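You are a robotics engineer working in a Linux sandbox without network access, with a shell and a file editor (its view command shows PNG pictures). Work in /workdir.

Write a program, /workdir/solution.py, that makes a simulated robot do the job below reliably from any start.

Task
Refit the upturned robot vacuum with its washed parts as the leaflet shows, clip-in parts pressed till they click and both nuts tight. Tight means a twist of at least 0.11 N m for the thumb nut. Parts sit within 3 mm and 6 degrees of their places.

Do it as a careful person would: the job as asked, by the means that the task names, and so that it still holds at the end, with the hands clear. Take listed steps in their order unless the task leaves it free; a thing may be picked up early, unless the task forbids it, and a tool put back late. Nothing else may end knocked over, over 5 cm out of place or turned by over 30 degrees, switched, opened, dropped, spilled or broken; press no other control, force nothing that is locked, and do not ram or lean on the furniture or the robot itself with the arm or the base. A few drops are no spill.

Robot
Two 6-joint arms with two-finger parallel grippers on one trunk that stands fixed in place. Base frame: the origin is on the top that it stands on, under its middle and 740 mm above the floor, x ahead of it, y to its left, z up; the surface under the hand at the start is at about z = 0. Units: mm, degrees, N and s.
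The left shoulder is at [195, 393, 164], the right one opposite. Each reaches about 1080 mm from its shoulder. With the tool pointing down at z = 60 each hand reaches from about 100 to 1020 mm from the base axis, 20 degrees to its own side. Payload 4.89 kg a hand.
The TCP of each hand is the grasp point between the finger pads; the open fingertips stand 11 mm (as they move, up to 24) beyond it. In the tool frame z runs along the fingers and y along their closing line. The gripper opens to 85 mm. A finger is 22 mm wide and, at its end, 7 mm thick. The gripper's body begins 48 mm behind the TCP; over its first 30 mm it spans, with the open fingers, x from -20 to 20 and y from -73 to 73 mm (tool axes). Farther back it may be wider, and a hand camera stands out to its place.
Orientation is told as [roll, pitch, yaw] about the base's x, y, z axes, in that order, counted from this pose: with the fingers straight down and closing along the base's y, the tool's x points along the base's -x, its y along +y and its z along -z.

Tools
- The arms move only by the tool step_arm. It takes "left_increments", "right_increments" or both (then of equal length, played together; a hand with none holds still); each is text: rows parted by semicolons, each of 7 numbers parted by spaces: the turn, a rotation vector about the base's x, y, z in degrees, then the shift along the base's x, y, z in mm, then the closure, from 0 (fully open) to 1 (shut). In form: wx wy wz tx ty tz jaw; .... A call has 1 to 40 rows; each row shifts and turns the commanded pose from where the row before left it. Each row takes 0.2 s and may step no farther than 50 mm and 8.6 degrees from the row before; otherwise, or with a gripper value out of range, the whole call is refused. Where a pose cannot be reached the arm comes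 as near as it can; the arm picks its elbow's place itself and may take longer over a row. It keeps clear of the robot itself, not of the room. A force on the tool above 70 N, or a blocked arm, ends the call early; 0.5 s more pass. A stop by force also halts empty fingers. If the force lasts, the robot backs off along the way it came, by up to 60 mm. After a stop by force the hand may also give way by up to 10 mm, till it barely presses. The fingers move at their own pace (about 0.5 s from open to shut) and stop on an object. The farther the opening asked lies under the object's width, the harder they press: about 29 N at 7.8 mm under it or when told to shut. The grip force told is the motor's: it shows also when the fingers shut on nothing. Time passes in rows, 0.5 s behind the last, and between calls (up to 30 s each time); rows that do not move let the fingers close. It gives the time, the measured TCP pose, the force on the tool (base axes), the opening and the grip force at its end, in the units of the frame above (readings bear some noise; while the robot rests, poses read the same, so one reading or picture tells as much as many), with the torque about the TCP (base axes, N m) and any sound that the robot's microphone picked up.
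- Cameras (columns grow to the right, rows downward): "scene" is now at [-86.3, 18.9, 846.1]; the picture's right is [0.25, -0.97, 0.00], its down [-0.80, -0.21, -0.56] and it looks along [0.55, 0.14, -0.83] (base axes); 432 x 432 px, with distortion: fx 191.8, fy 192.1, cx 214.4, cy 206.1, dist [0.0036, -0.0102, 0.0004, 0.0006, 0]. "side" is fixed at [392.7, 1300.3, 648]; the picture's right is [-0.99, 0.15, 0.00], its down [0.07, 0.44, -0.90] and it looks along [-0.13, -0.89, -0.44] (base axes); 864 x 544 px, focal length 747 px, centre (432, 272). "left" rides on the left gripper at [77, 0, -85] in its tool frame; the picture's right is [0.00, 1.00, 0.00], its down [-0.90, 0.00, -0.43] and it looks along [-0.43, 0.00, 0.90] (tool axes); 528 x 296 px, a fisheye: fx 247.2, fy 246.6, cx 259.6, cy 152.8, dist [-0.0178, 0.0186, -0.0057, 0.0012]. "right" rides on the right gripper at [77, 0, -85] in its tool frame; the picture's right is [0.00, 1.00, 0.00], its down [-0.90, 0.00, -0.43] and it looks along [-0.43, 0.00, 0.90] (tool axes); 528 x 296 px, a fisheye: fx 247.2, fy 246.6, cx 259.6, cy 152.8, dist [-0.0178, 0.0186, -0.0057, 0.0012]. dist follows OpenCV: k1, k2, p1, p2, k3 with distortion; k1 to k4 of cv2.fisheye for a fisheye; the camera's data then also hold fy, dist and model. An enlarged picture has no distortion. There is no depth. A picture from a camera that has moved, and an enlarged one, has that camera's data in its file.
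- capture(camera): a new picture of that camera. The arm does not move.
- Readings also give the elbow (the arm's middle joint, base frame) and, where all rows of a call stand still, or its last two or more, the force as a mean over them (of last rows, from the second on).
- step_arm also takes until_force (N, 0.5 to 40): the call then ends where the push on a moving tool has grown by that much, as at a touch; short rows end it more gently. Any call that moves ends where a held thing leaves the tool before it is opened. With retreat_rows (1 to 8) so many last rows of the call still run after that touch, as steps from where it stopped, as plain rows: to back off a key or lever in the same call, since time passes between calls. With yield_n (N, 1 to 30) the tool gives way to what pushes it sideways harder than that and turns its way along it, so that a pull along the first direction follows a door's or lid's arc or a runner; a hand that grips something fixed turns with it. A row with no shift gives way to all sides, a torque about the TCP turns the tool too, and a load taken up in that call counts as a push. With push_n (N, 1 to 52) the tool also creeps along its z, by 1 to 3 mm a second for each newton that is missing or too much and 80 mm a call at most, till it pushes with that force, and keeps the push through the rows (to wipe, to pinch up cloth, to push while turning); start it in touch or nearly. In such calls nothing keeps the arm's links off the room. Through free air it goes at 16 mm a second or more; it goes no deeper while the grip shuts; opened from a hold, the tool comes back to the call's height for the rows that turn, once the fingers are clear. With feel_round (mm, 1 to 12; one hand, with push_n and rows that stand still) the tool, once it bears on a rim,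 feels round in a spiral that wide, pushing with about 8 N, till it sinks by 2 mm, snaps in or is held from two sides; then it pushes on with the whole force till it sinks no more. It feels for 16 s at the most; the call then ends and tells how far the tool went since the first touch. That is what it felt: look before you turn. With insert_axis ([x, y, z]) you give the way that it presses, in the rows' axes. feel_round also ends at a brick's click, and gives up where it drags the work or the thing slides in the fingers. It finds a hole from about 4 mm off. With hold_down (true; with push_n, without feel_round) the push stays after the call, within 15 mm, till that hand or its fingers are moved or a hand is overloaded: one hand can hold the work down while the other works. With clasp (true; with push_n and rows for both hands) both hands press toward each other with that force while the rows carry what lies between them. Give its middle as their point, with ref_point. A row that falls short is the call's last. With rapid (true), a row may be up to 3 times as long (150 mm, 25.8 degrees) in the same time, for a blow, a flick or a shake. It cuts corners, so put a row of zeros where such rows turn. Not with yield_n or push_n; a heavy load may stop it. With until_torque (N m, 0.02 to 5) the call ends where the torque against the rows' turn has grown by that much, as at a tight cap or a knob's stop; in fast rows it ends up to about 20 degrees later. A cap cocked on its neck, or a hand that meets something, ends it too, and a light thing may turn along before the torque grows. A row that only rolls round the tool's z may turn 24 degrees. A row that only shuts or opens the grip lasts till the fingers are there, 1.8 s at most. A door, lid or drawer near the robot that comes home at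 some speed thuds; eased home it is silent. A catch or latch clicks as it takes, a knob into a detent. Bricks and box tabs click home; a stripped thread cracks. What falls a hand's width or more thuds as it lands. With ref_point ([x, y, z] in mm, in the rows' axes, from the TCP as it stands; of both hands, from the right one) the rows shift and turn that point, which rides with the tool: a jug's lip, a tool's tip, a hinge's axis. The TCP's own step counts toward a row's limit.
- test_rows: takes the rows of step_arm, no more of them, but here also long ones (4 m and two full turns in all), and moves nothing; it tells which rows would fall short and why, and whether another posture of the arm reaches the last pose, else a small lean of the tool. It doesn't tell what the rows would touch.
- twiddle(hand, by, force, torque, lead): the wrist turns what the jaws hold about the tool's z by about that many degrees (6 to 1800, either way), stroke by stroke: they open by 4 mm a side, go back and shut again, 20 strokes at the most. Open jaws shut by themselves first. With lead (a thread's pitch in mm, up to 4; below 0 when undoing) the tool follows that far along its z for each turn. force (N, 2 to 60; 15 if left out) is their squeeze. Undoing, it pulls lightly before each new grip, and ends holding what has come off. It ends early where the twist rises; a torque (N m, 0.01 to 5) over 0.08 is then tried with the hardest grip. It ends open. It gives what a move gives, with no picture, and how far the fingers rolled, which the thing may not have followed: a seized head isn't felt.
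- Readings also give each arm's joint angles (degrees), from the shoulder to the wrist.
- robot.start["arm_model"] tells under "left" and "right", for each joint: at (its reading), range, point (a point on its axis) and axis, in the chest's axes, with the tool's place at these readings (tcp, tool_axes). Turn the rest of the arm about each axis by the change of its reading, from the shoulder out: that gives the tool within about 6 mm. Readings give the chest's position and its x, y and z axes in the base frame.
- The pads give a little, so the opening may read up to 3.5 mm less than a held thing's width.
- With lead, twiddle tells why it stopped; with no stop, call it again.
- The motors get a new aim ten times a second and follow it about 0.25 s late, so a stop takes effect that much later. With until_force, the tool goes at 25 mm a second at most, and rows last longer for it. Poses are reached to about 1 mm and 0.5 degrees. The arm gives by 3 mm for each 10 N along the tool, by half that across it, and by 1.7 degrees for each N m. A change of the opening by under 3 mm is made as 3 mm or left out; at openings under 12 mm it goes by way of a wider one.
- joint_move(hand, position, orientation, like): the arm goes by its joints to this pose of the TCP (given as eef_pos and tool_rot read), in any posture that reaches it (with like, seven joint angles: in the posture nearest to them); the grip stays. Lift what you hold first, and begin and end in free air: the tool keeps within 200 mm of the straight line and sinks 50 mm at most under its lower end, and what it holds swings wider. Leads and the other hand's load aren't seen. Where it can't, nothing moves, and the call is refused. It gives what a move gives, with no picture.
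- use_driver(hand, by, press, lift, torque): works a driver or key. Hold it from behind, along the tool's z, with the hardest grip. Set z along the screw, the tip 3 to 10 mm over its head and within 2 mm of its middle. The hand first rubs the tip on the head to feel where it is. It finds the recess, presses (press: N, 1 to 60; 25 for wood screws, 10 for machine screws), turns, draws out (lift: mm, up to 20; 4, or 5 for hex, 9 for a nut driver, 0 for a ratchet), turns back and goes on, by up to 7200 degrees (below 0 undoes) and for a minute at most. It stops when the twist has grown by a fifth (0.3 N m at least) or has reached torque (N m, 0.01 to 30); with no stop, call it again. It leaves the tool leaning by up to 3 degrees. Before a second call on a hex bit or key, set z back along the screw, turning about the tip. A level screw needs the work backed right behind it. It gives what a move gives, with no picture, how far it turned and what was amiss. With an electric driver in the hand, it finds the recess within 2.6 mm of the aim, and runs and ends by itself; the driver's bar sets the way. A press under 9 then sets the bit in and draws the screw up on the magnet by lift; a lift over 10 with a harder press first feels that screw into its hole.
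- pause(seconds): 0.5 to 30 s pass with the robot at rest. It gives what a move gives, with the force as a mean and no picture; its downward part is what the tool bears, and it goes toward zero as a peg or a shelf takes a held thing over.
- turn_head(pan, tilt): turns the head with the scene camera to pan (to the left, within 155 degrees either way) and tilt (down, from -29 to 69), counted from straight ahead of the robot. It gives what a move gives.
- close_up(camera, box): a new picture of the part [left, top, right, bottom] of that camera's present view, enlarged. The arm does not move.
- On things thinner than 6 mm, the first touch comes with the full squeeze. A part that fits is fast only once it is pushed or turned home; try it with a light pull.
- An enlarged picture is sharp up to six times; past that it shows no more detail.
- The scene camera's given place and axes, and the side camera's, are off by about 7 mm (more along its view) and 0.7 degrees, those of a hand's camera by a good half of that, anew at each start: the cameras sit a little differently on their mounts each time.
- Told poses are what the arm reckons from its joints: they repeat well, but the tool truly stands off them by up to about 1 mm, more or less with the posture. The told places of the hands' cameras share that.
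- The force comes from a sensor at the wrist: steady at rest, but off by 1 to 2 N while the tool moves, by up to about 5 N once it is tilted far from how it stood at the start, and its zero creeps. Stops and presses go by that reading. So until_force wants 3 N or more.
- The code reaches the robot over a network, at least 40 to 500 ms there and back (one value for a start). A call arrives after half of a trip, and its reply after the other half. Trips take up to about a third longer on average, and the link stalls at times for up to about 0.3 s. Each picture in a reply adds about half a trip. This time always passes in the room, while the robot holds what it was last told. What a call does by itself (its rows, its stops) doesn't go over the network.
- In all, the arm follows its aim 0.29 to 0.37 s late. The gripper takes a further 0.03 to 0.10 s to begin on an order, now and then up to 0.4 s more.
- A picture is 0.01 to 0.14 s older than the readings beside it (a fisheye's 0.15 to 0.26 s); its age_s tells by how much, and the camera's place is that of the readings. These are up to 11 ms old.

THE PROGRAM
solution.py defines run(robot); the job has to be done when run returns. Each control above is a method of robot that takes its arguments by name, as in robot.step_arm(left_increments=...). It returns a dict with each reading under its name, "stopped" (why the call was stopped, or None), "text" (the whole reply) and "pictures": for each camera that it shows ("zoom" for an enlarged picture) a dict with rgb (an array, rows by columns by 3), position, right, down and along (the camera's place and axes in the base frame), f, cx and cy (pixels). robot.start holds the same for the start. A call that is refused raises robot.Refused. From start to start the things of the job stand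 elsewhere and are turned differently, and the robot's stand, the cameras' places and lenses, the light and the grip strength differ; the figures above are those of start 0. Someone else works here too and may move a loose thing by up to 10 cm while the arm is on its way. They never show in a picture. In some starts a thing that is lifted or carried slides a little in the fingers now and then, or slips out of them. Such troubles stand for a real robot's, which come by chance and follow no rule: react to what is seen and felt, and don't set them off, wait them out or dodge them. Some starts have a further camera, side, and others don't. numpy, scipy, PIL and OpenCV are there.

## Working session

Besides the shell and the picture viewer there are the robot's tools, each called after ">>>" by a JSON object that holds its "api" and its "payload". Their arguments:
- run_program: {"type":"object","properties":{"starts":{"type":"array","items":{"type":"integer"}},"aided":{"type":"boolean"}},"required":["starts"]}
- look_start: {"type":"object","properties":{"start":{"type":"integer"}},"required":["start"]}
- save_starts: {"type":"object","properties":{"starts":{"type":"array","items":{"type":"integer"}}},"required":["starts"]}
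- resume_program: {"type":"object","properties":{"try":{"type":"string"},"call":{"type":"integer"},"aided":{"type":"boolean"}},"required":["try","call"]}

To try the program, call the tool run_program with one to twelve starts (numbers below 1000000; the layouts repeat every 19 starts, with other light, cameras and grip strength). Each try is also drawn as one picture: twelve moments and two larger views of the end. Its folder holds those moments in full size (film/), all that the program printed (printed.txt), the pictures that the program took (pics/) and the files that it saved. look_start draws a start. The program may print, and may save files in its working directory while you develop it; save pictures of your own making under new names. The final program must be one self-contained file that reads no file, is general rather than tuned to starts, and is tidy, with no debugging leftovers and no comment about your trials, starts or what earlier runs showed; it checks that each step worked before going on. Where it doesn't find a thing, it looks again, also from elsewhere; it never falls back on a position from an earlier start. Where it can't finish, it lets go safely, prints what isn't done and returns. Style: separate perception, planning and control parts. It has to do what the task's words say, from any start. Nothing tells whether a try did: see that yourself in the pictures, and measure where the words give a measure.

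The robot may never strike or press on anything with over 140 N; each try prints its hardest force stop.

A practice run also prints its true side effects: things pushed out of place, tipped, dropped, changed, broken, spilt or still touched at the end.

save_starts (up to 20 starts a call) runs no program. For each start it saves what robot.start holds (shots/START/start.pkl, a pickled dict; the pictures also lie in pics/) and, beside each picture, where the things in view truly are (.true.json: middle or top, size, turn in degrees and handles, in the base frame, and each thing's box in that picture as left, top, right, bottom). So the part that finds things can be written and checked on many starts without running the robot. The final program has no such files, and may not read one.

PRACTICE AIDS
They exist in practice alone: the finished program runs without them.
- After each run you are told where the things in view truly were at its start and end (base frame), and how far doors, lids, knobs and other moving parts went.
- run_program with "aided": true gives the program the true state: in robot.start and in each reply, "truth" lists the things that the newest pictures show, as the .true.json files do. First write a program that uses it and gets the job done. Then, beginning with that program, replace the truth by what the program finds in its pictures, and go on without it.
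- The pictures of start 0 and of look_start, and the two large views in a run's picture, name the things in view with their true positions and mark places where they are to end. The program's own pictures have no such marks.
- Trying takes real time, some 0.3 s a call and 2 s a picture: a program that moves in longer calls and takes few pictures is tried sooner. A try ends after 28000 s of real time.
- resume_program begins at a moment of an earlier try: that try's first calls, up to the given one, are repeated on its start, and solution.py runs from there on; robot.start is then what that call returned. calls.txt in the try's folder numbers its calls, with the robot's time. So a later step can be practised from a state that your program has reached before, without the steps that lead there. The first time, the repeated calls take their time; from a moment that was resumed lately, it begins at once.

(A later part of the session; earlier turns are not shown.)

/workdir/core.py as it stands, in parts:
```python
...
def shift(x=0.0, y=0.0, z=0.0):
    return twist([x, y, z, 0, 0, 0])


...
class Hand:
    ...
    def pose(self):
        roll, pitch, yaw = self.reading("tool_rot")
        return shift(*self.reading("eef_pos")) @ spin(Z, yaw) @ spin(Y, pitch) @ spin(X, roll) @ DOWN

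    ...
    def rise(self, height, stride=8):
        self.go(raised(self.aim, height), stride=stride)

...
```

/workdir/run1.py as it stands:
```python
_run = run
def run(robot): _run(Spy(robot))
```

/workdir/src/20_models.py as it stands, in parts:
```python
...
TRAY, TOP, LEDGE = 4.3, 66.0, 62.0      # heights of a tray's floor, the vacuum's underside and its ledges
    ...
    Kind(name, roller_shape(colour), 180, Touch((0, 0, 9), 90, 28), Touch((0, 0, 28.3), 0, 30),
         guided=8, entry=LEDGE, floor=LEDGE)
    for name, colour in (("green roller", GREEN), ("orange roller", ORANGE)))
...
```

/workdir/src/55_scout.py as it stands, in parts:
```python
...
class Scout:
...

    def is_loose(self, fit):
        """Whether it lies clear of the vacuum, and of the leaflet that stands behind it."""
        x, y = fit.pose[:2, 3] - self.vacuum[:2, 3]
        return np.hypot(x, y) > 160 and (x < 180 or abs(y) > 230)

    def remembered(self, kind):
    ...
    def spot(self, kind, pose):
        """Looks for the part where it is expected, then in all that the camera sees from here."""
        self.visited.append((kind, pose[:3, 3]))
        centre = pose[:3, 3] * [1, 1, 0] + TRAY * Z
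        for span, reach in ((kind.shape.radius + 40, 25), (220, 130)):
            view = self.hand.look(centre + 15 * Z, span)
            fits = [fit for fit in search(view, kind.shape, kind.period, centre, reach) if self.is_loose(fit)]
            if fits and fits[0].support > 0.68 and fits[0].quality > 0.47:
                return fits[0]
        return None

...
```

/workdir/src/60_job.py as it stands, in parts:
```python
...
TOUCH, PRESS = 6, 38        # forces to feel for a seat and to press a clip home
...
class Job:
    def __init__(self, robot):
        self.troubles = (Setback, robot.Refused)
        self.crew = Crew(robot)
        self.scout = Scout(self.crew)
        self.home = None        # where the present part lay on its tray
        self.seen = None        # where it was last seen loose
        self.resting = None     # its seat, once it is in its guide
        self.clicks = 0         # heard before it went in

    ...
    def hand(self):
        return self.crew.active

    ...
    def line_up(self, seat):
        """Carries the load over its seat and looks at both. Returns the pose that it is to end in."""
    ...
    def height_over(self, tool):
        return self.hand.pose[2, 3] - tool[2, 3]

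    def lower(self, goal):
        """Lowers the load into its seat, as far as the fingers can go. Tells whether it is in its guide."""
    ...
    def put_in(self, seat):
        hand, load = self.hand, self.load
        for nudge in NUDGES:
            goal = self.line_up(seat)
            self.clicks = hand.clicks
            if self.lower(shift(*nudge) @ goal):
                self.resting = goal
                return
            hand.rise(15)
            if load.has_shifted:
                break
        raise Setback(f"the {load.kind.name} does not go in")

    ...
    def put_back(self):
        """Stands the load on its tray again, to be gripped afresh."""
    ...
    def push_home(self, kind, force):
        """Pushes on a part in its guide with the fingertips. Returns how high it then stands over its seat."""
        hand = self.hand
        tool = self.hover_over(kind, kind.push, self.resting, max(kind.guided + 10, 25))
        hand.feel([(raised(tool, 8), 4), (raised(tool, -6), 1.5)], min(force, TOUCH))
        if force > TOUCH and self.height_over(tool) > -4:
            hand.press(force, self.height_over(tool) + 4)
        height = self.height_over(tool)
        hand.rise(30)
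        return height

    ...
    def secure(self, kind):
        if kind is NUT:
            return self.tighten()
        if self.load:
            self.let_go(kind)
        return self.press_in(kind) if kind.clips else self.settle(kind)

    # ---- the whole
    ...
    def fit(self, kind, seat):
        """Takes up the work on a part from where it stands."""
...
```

```bash
cd /workdir && grep -h "twiddle" runs/018_start{3,5,6}/printed.txt | cut -c1-170; python3 - <<'E'
def sub(f,a,b):
    t=open(f).read(); assert t.count(a)==1,(f,a,t.count(a)); open(f,'w').write(t.replace(a,b))
j='src/60_job.py'
sub(j,'''            goal = self.line_up(seat)
            self.clicks = hand.clicks
            if self.lower(shift(*nudge) @ goal):
                self.resting = goal
                return
            hand.rise(15)''','''            self.resting, self.clicks = self.line_up(seat), hand.clicks
            if self.lower(shift(*nudge) @ self.resting):
                return
            self.resting = None
            hand.rise(15)''')
sub(j,'''        self.resting = None     # its seat, once it is in its guide''','''        self.resting = None     # its seat, while it may be in its guide''')
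sub(j,'''        if force > TOUCH and self.height_over(tool) > -4:''','''        if force > TOUCH and -4 < self.height_over(tool) < kind.guided + 3:''')
sub(j,'''        if self.load:
            self.put_back()
''','''        if self.load:
            self.resting = None
            self.put_back()
''')
s='src/55_scout.py'
sub(s,'''    def is_loose(self, fit):
        """Whether it lies clear of the vacuum, and of the leaflet that stands behind it."""
        x, y = fit.pose[:2, 3] - self.vacuum[:2, 3]
        return np.hypot(x, y) > 160 and (x < 180 or abs(y) > 230)
''','''    def is_loose(self, fit):
        """Whether it lies on the vacuum, or else clear of it and of the leaflet that stands behind it."""
        x, y, z = fit.pose[:3, 3] - self.vacuum[:3, 3]
        return (np.hypot(x, y) > 160) == (z < 20) and (x < 180 or abs(y) > 230)
''')
sub(s,'''        centre = pose[:3, 3] * [1, 1, 0] + TRAY * Z
''','''        centre = np.r_[pose[:2, 3], TRAY if pose[2, 3] < 20 else pose[2, 3]]
''')
E
python3 build.py dev.py hooks.py run1.py && python3 -c "import solution"
```

```text
    twiddle (1030.0, None) #392 [   0.3    0.1    4.4    0.9    0.5 -129.7] [0.2, 0.4, -0.9] 37.7
    twiddle (900.0, None) #393 [  -0.9   -0.8    1.8    0.8    0.4 -129.4] [0.7, 0.7, 0.6] 37.7
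    twiddle (266.0, 'the twist at the wrist rose to the torque asked for') #394 [-1.  -1.2  0.8  0.5 -0.4 13.9] [0.8, 0.7, -0.3] 37.2
    twiddle (1010.0, None) #417 [  -0.3   -0.3    3.5   -0.6    0.4 -109.4] [0.6, 0.3, -0.2] 38.0
    twiddle (900.0, None) #418 [  -0.4    0.5    0.5   -0.1    0.4 -109.4] [0.0, 0.3, 0.3] 37.7
    twiddle (280.0, 'the twist at the wrist rose to the torque asked for') #419 [-0.6  0.7  0.2  0.6  0.7 19.8] [0.4, 1.0, 0.0] 37.2
    twiddle (1020.0, None) #509 [   0.1    0.1    2.6    0.4    1.  -119.3] [0.0, -0.2, -0.7] 37.9
    twiddle (900.0, None) #510 [  -0.6   -0.7    0.1    0.2    0.6 -119.4] [-0.2, 0.2, -0.4] 37.7
    twiddle (226.0, 'the twist at the wrist rose to the torque asked for') #511 [-1.4 -1.7 -0.7  0.7 -0.1 57.3] [-0.4, 0.7, -0.7] 37.9
    twiddle (1000.0, None) #534 [ -0.5   0.3   3.6  -0.6  -0.5 -99.5] [-0.2, 0.3, -0.2] 37.9
    twiddle (900.0, None) #535 [  0.1   0.2  -0.2  -0.8   0.6 -99.5] [0.2, 0.5, 0.2] 37.9
    twiddle (257.0, 'the twist at the wrist rose to the torque asked for') #536 [ 0.   0.  -0.9  0.1  1.1 45. ] [0.1, 0.5, -0.1] 37.7
    twiddle (1030.0, None) #390 [  -0.5   -0.5    3.8    0.     0.  -129.8] [0.0, -0.2, 0.0] 37.7
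    twiddle (900.0, None) #391 [  -1.2   -1.1    1.     1.    -0.4 -129.7] [0.0, -0.9, 0.4] 37.7
    twiddle (239.0, 'the twist at the wrist rose to the torque asked for') #392 [-1.2 -0.8 -0.3 -0.1 -0.7 44.7] [-0.1, -0.8, 0.0] 37.2
    twiddle (1010.0, None) #417 [   0.2   -0.2    3.8    0.3    0.2 -109.7] [-0.1, -0.7, 0.2] 37.7
    twiddle (900.0, None) #418 [   0.2   -0.     2.6    0.4    0.1 -109.9] [-0.1, -0.8, 0.1] 37.7
    twiddle (234.0, 'the twist at the wrist rose to the torque asked for') #419 [-0.1 -0.3  2.5  0.4  0.1 47.7] [0.4, -0.6, 0.0] 37.2
```

>>> {"api": "run_program", "payload": {"starts": [33]}}

```text
start 33: the program ran to its end; ended at 1295 s after 499 calls; force stops 0; side effects: none; picture: runs/019_start33/film.png
truly, at the start (base frame, mm): robot vacuum middle [360.0, 0.0, 46.0], turned -90.0 degrees; battery pack middle [271.0, 397.0, 28.0], turned -89.0 degrees; orange roller middle [388.0, 364.0, 18.0], turned -89.0 degrees; green roller middle [333.0, 363.0, 18.0], turned -89.0 degrees; side brush middle [488.0, 241.0, 11.0], turned -89.0 degrees; side brush middle [403.0, 239.0, 11.0], turned -89.0 degrees; dust cup middle [489.0, -258.0, 31.0], turned -89.0 degrees; foam filter middle [408.0, -234.0, 29.0], turned -89.0 degrees; pleated filter middle [409.0, -319.0, 29.0], turned -89.0 degrees; mop pad middle [232.0, -275.0, 10.0], turned -89.0 degrees; mop pad middle [233.0, -365.0, 10.0], turned -89.0 degrees; battery cover middle [213.0, 390.0, 12.0], turned -89.0 degrees; drive module middle [240.0, 301.0, 30.0], turned -89.0 degrees; drive module middle [241.0, 235.0, 30.0], turned -89.0 degrees; castor middle [319.0, -320.0, 24.0], turned -89.0 degrees; roller guard middle [471.0, 366.0, 11.0], turned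 -89.0 degrees
truly, at the end (base frame, mm): robot vacuum middle [359.0, 0.0, 46.0], turned -90.0 degrees; battery pack middle [438.0, 0.0, 48.0], turned 90.0 degrees; orange roller middle [380.0, 1.0, 63.0], turned 89.0 degrees; green roller middle [339.0, 1.0, 63.0], turned 90.0 degrees; side brush middle [456.0, -89.0, 73.0], turned -90.0 degrees; side brush middle [456.0, 89.0, 73.0], turned -90.0 degrees; dust cup middle [265.0, 1.0, 51.0], turned -90.0 degrees; foam filter middle [266.0, 27.0, 53.0], turned 90.0 degrees; pleated filter middle [266.0, -25.0, 53.0], turned 90.0 degrees; mop pad middle [280.0, -97.0, 81.0], turned 1.0 degrees; mop pad middle [280.0, 98.0, 81.0], turned 1.0 degrees; battery cover middle [437.0, 0.0, 70.0], turned -90.0 degrees; drive module middle [360.0, 112.0, 66.0], turned -90.0 degrees; drive module middle [359.0, -112.0, 66.0], turned -90.0 degrees; castor middle [486.0, 0.0, 70.0], turned -90.0 degrees; roller guard middle [359.0, 0.0, 69.0], turned -90.0 degrees
END fitted 20 t=1290
```

```bash
cd /workdir && grep -v "rough\|spot\|anchor\|gripped\|held " runs/019_start33/dev.txt | cut -c1-140 | sed -n 1,175p
```

```text
  survey left () #0
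  survey right () #7
  [1] vacuum [363.   -1.3  -0.1   0.4] tilt 0.2 s0.84 n509 c0.80
  mount [-0.07 -2.16 -0.97 -0.01  0.26  0.43] vacuum [360.3   0.4   0.1  -0.1] strays 0.11 views 5
== battery pack (78, 0, 24) #29 t=54
  grip by right yaw -89 lean 0 #33
   width 6.1 grip 35.3 vs expected [-0.    0.21 -0.03 -0.02  0.01  0.04]
   slide [-0.43 -0.61 -0.06 -0.03 -0.23 -0.08] width 6.1 
    feel 6 True #43 [ 0.   0.3  0.2 -0.1  0.2 -0.1] [0.7, 0.4, -1.8] 6.1
  lower -> True
    feel 6 True #49 [-0.3 -0.  -1.2 -0.1  0.1 -0.1] [0.1, 0.0, 1.1] 14.8
  pushed to 0.4
  [7] seated battery pack [438.3   1.5  24.3 179.8] tilt 0.1 s0.63 n60 c0.51
   off [ 0.03  0.94  0.   -0.11  0.03 -0.14]
== battery cover (78, 0, 62.0) #53 t=104
  grip by right yaw -89 lean 15 #59
   width 48.1 grip 29.5 vs expected [ 0.01  0.22  0.12 -0.03 -0.    0.1 ]
   slide [ 0.03 -0.51  0.1   0.02 -0.05 -0.16] width 48.1 
    feel 6 True #69 [ 0.1  0.2  4.7 -0.2  0.1  0.1] [0.7, 0.0, 0.8] 48.1
  lower -> False
   slide [ 0.23 -0.1   0.13  0.01 -0.05 -0.04] width 48.1 
    feel 6 True #76 [ 0.4  0.4  3.4 -0.   0.1  0.3] [0.5, 1.4, -0.4] 48.1
  HEARD #77 snap
    feel 38 True #77 [ 0.4  0.9 -1.4  0.3  0.   0.4] [-1.3, -0.5, 1.7] 48.1
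  lower -> True
== green roller (-21, 0, 48.5) #79 t=155
  grip by right yaw -89 lean 0 #83
   width 28.1 grip 35.3 vs expected [ 0.1  -0.1  -0.01 -0.   -0.    0.06]
   slide [-0.52 -0.05  0.   -0.   -0.   -0.07] width 28.1 
    feel 6 True #93 [-0.2 -0.1  7.7  0.  -0.1 -0. ] [-0.1, -1.5, 0.3] 28.1
  lower -> True
    feel 6 True #98 [  0.4   0.9  19.7   0.1  -0.2 -90. ] [0.3, -0.4, 1.4] 29.6
  pushed to 0.2
  [20] seated green roller [ 340.     1.1   48.7 -179.9] tilt 0.0 s0.91 n68 c0.89
   off [0.61 0.52 0.24 0.01 0.01 0.22]
== orange roller (21, 0, 48.5) #101 t=200
  grip by right yaw -89 lean 0 #105
   width 28.1 grip 29.0 vs expected [ 0.03  0.21 -0.    0.   -0.   -0.08]
   slide [-0.45 -0.4  -0.13  0.    0.06 -0.06] width 28.1 
    feel 6 True #115 [-0.7  0.1  6.9  0.4 -0.1 -0.3] [1.2, -1.0, 1.2] 28.1
  lower -> True
    feel 6 True #121 [ -0.4   0.9  23.2  -0.3  -0.  -90. ] [0.4, -1.6, 1.1] 29.6
  pushed to 4.5
    feel 6 True #125 [ -0.3   1.3  18.9  -0.3  -0.  -90. ] [0.0, -0.7, 1.0] 29.6
    feel 20 True #126 [ -0.1   1.4  18.9   0.   -0.  -89.9] [0.5, -1.0, 1.7] 29.6
  pushed to 0.2
  [26] seated orange roller [381.5   0.7  48.9 179.6] tilt 0.0 s1.00 n75 c0.87
   off [ 0.1  -0.03  0.33  0.04  0.   -0.32]
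== roller guard (0, 0, 62.0) #129 t=255
  mount [-2.23 -2.59  5.69  0.28  0.24 -0.14] vacuum [360.3  -0.4   0.1  -0. ] strays 0.18 views 5
  grip by left yaw 1 lean 0 #152
   width 8.1 grip 35.9 vs expected [ 0.11  0.04 -1.11 -0.11  0.03  0.27]
   slide [-0.19 -0.4   0.13  0.08  0.07  0.03] width 8.1 
    feel 6 True #164 [ 0.7 -0.1  4.5 -0.2 -0.8 -0. ] [-0.3, -1.0, 0.7] 8.1
  lower -> False
   slide [-0.31 -0.09  0.38  0.25 -0.    0.08] width 8.1 
  lower -> True
    feel 6 True #179 [ -0.6  71.6   1.9   0.1   0.1 -90. ] [-1.1, -0.4, 2.7] 77.7
  HEARD #180 snap
    feel 38 True #180 [  0.1  71.7   1.6   0.1  -0.2 -90. ] [0.3, -0.1, 5.9] 75.7
  pushed to 1.6
== drive module (0, -112, 39.4) #182 t=368
  grip by right yaw 1 lean 0 #189
   width 18.0 grip 27.2 vs expected [-0.19  0.21 -0.1  -0.01 -0.01  0.13]
   slide [ 0.25  0.01  0.06 -0.12  0.06  0.04] width 18.0 
    feel 6 True #200 [ 0.6 -0.2 14.2  0.1  0.3  0.3] [1.7, -1.0, -4.0] 18.0
  HEARD #201 snap
    feel 38 True #201 [ 0.9 -0.1 -0.3  0.  -0.   0.4] [1.6, -1.4, 1.6] 18.0
  lower -> True
== drive module (0, 112, 39.4) #203 t=425
  grip by right yaw 1 lean 0 #207
   width 18.0 grip 30.8 vs expected [-0.21 -0.05  0.18 -0.01 -0.02  0.14]
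   slide [-0.01  0.23 -0.06  0.   -0.08  0.04] width 18.0 
    feel 6 True #217 [ 0.3 -0.5 14.6  0.1  0.3  0.3] [1.0, -0.2, -4.8] 18.0
  HEARD #218 snap
    feel 38 True #218 [ 0.5 -0.1 -0.2  0.1  0.1  0.3] [1.0, 0.4, 1.6] 18.0
  lower -> True
== dust cup (-94, 0, 24) #220 t=462
  grip by right yaw 0 lean 0 #224
   width 6.1 grip 34.6 vs expected [-0.4   0.26 -0.06 -0.04 -0.04  0.15]
   slide [-0.19 -0.32 -0.04 -0.03 -0.22 -0.01] width 6.1 
    feel 6 True #234 [-0.2  0.3  0.   0.   0.2  0.4] [1.2, -1.3, 1.0] 6.1
  lower -> True
    feel 6 True #239 [-0.4  0.5 15.1  0.   0.2 -0.1] [0.6, -0.8, 0.5] 0.0
  pushed to 0.1
  [49] seated dust cup [266.2   1.   23.8   0.3] tilt 0.1 s0.97 n149 c0.87
   off [-0.42  0.39 -0.3   0.01 -0.05  0.42]
== pleated filter (-94, -26, 27) #242 t=504
  grip by right yaw -89 lean 0 #246
   width 36.0 grip 35.3 vs expected [-0.06  0.13  0.08 -0.01 -0.02 -0.19]
   slide [-0.2  -0.4   0.08  0.01 -0.14 -0.05] width 36.0 
  lower -> True
    feel 6 True #261 [  0.4   0.4  21.6  -0.2   0.4 -89.8] [0.6, -0.7, 1.0] 7.5
  pushed to 1.2
  [55] seated pleated filter [267.  -25.2  27.5 179.8] tilt 0.1 s1.00 n48 c0.85
   off [ 0.51  0.04  0.18 -0.   -0.12 -0.07]
== foam filter (-94, 26, 27) #264 t=548
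  grip by right yaw -89 lean 0 #268
   width 25.2 grip 9.4 vs expected [ 0.1  -0.01  0.05  0.01 -0.01  0.01]
   slide [-0.32 -0.22 -0.15  0.    0.06 -0.07] width 25.2 
  lower -> True
    feel 3.5 True #283 [  0.3  -0.4  20.3   0.    0.3 -89.9] [0.2, -1.2, -0.9] 7.5
  pushed to 0.4
  [61] seated foam filter [267.1  27.4  27.7 179.7] tilt 0.1 s1.00 n48 c0.76
   off [ 0.84  0.46  0.17 -0.02 -0.11 -0.16]
== dust lid (-94, 0, 62.0) #286 t=591
  grip by right yaw -90 lean 0 #291
   width 53.9 grip 28.6 vs expected [ 1.54  0.17  0.35  0.   -0.01  0.08]
   slide [-0.25 -0.72  0.17 -0.03 -0.09  0.09] width 53.9 
    feel 6 True #301 [-0.  -0.1  1.  -0.2  0.1 -0. ] [0.6, -1.5, 0.9] 53.9
  HEARD #302 snap
    feel 38 True #302 [-0.6 -0.1 -1.6 -0.1 -0.  -0. ] [0.1, -1.5, 1.3] 53.9
  lower -> True
== castor (127, 0, 49.6) #304 t=628
  grip by right yaw 0 lean 0 #308
   width 28.1 grip 35.1 vs expected [-0.19  0.05  0.03 -0.    0.    0.  ]
   slide [ 0.17 -0.02  0.09  0.01  0.01 -0.  ] width 28.1 
    feel 6 True #318 [-0.1  0.1  1.6  0.   0.1  0.3] [1.4, -0.4, 1.0] 28.1
  HEARD #319 snap
    feel 38 True #319 [ 0.8 -0.  -2.   0.   0.   0.3] [-0.1, -1.0, 0.9] 28.1
  lower -> True
== side brush (89, -89, 66.0) #321 t=662
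  grip by right yaw 1 lean 0 #325
   width 26.1 grip 30.1 vs expected [-0.38 -0.18 -0.08 -0.   -0.01  0.01]
   slide [ 0.12  0.3   0.07 -0.01 -0.03 -0.01] width 26.1 
    feel 6 True #335 [ 0.  -0.1 -0.1 -0.1  0.1  0.2] [0.2, -0.8, 0.9] 26.1
  lower -> True
    feel 6 True #340 [ 0.3 -0.1  8.8 -0.1  0.1  0.2] [0.2, -0.4, 0.6] 11.9
  pushed to -0.4
  [77] seated side brush [449.3 -88.4  66.4   0.4] tilt 0.0 s0.96 n58 c0.65
   off [-0.3   0.2  -0.   -0.01 -0.02  0.55]
== side brush (89, 89, 66.0) #343 t=699
  grip by right yaw 1 lean 0 #347
   width 26.1 grip 29.2 vs expected [-0.36 -0.07 -0.09 -0.01 -0.01  0.35]
   slide [ 0.1   0.11  0.07 -0.01 -0.01 -0.03] width 26.1 
    feel 6 True #358 [-0.2 -0.2  0.5  0.3 -0.  -0.2] [0.4, 0.0, 1.1] 26.1
  lower -> True
    feel 6 True #363 [ 0.  -0.3  8.9  0.2 -0.  -0.2] [0.3, -0.1, 0.7] 11.9
  pushed to 0.3
  [83] seated side brush [449.7  89.5  66.1   0.4] tilt 0.0 s0.95 n57 c0.73
   off [-0.08  0.    0.06  0.03 -0.03  0.59]
== thumb nut (89, -89, 80.5) #366 t=737
  grip by right yaw 0 lean 0 #370
   width 24.9 grip 35.5 vs expected [ 0.16  0.07  0.1   0.    0.   -0.  ]
   slide [-0.44 -0.12 -0.29 -0.    0.04  0.  ] width 24.9 
    feel 6 True #380 [ 0.1  0.3  9.5  0.1 -0.1  0.1] [-1.0, -1.4, 0.6] 24.9
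  lower -> True
    twiddle None #381 [  -1.1    0.     6.2    0.    -1.  -130.1] [0.2, -0.8, -0.3] 37.1
    twiddle None #382 [  -2.1   -1.4    2.7   -0.7   -0.3 -129.9] [0.0, -1.0, -0.2] 35.1
  STOPPED #383 the twist at the wrist rose to the torque asked for
    twiddle the twist at the wrist rose to the torque asked for #383 [ -1.8  -1.2   1.3  -0.7   0.5 -65.3] [0.6, -1.2, -0.4] 35.1
    feel 6 True #388 [-0.7  0.1 10.3 -0.1  0.2 -0.1] [-0.5, -1.0, 0.8] 10.4
  pushed to -0.2
== thumb nut (89, 89, 80.5) #389 t=931
  grip by right yaw 0 lean 0 #393
   width 24.9 grip 35.5 vs expected [-0.2   0.24  0.06 -0.    0.    0.  ]
   slide [ 0.12 -0.22  0.11 -0.01  0.   -0.  ] width 24.9 
    feel 6 True #403 [ 0.1  0.4  7.4 -0.2  0.1  0.1] [1.5, -0.3, -0.9] 24.9
  lower -> True
    twiddle None #404 [  -0.5    0.2    3.8    0.5   -0.1 -109.9] [0.2, -1.2, 0.1] 38.0
    twiddle None #405 [  -1.     0.3    2.2    0.2   -1.1 -109.5] [0.3, -1.0, 0.9] 38.0
  STOPPED #406 the twist at the wrist rose to the torque asked for
    twiddle the twist at the wrist rose to the torque asked for #406 [-0.6  1.   1.  -0.5 -0.6 40.2] [0.9, -0.6, -0.6] 38.0
    feel 6 True #411 [ 0.4  0.5  8.4  0.  -0.1  0.2] [0.0, -0.5, 0.9] 9.6
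  pushed to 0.1
== mop disc (-79, -97, 48.75) #412 t=1125
  grip by right yaw 0 lean 0 #416
   width 18.0 grip 26.5 vs expected [-0.14  0.08 -0.08 -0.   -0.    0.  ]
   slide [ 0.06 -0.26 -0.06  0.01 -0.04  0.  ] width 18.0 
    feel 6 True #426 [0.4 0.2 1.5 0.  0.1 0. ] [0.4, -0.6, 0.7] 18.0
  HEARD #427 snap
    feel 38 True #427 [ 0.5 -0.  -0.2  0.   0.1  0. ] [0.5, -1.6, 0.5] 18.0
  lower -> True
== mop disc (-79, 97, 48.75) #429 t=1156
  grip by right yaw 0 lean 0 #433
```

View /workdir/runs/019_start33/final.jpg

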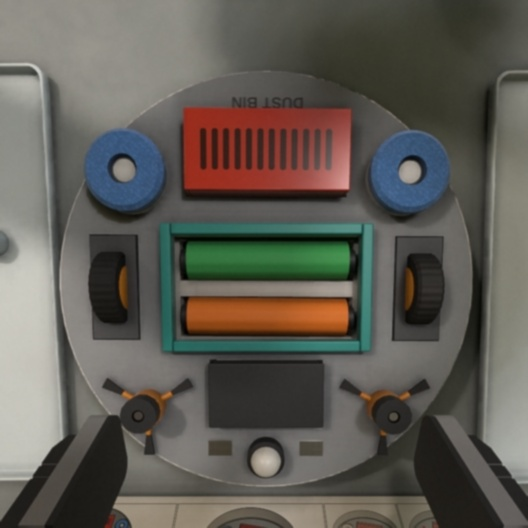

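```bash
cd /workdir && sed -i 's/guided=8, entry=LEDGE/guided=6.4, entry=LEDGE/' src/20_models.py && sed -i 's/^NUDGES = .*/NUDGES = ((0, 0), (0, 0), (0, 0.8), (0, -0.8), (0.8, 0), (-0.8, 0))     # of one aim at a seat after another/' src/60_job.py && python3 build.py dev.py hooks.py run1.py
```

```text
(no output)
```

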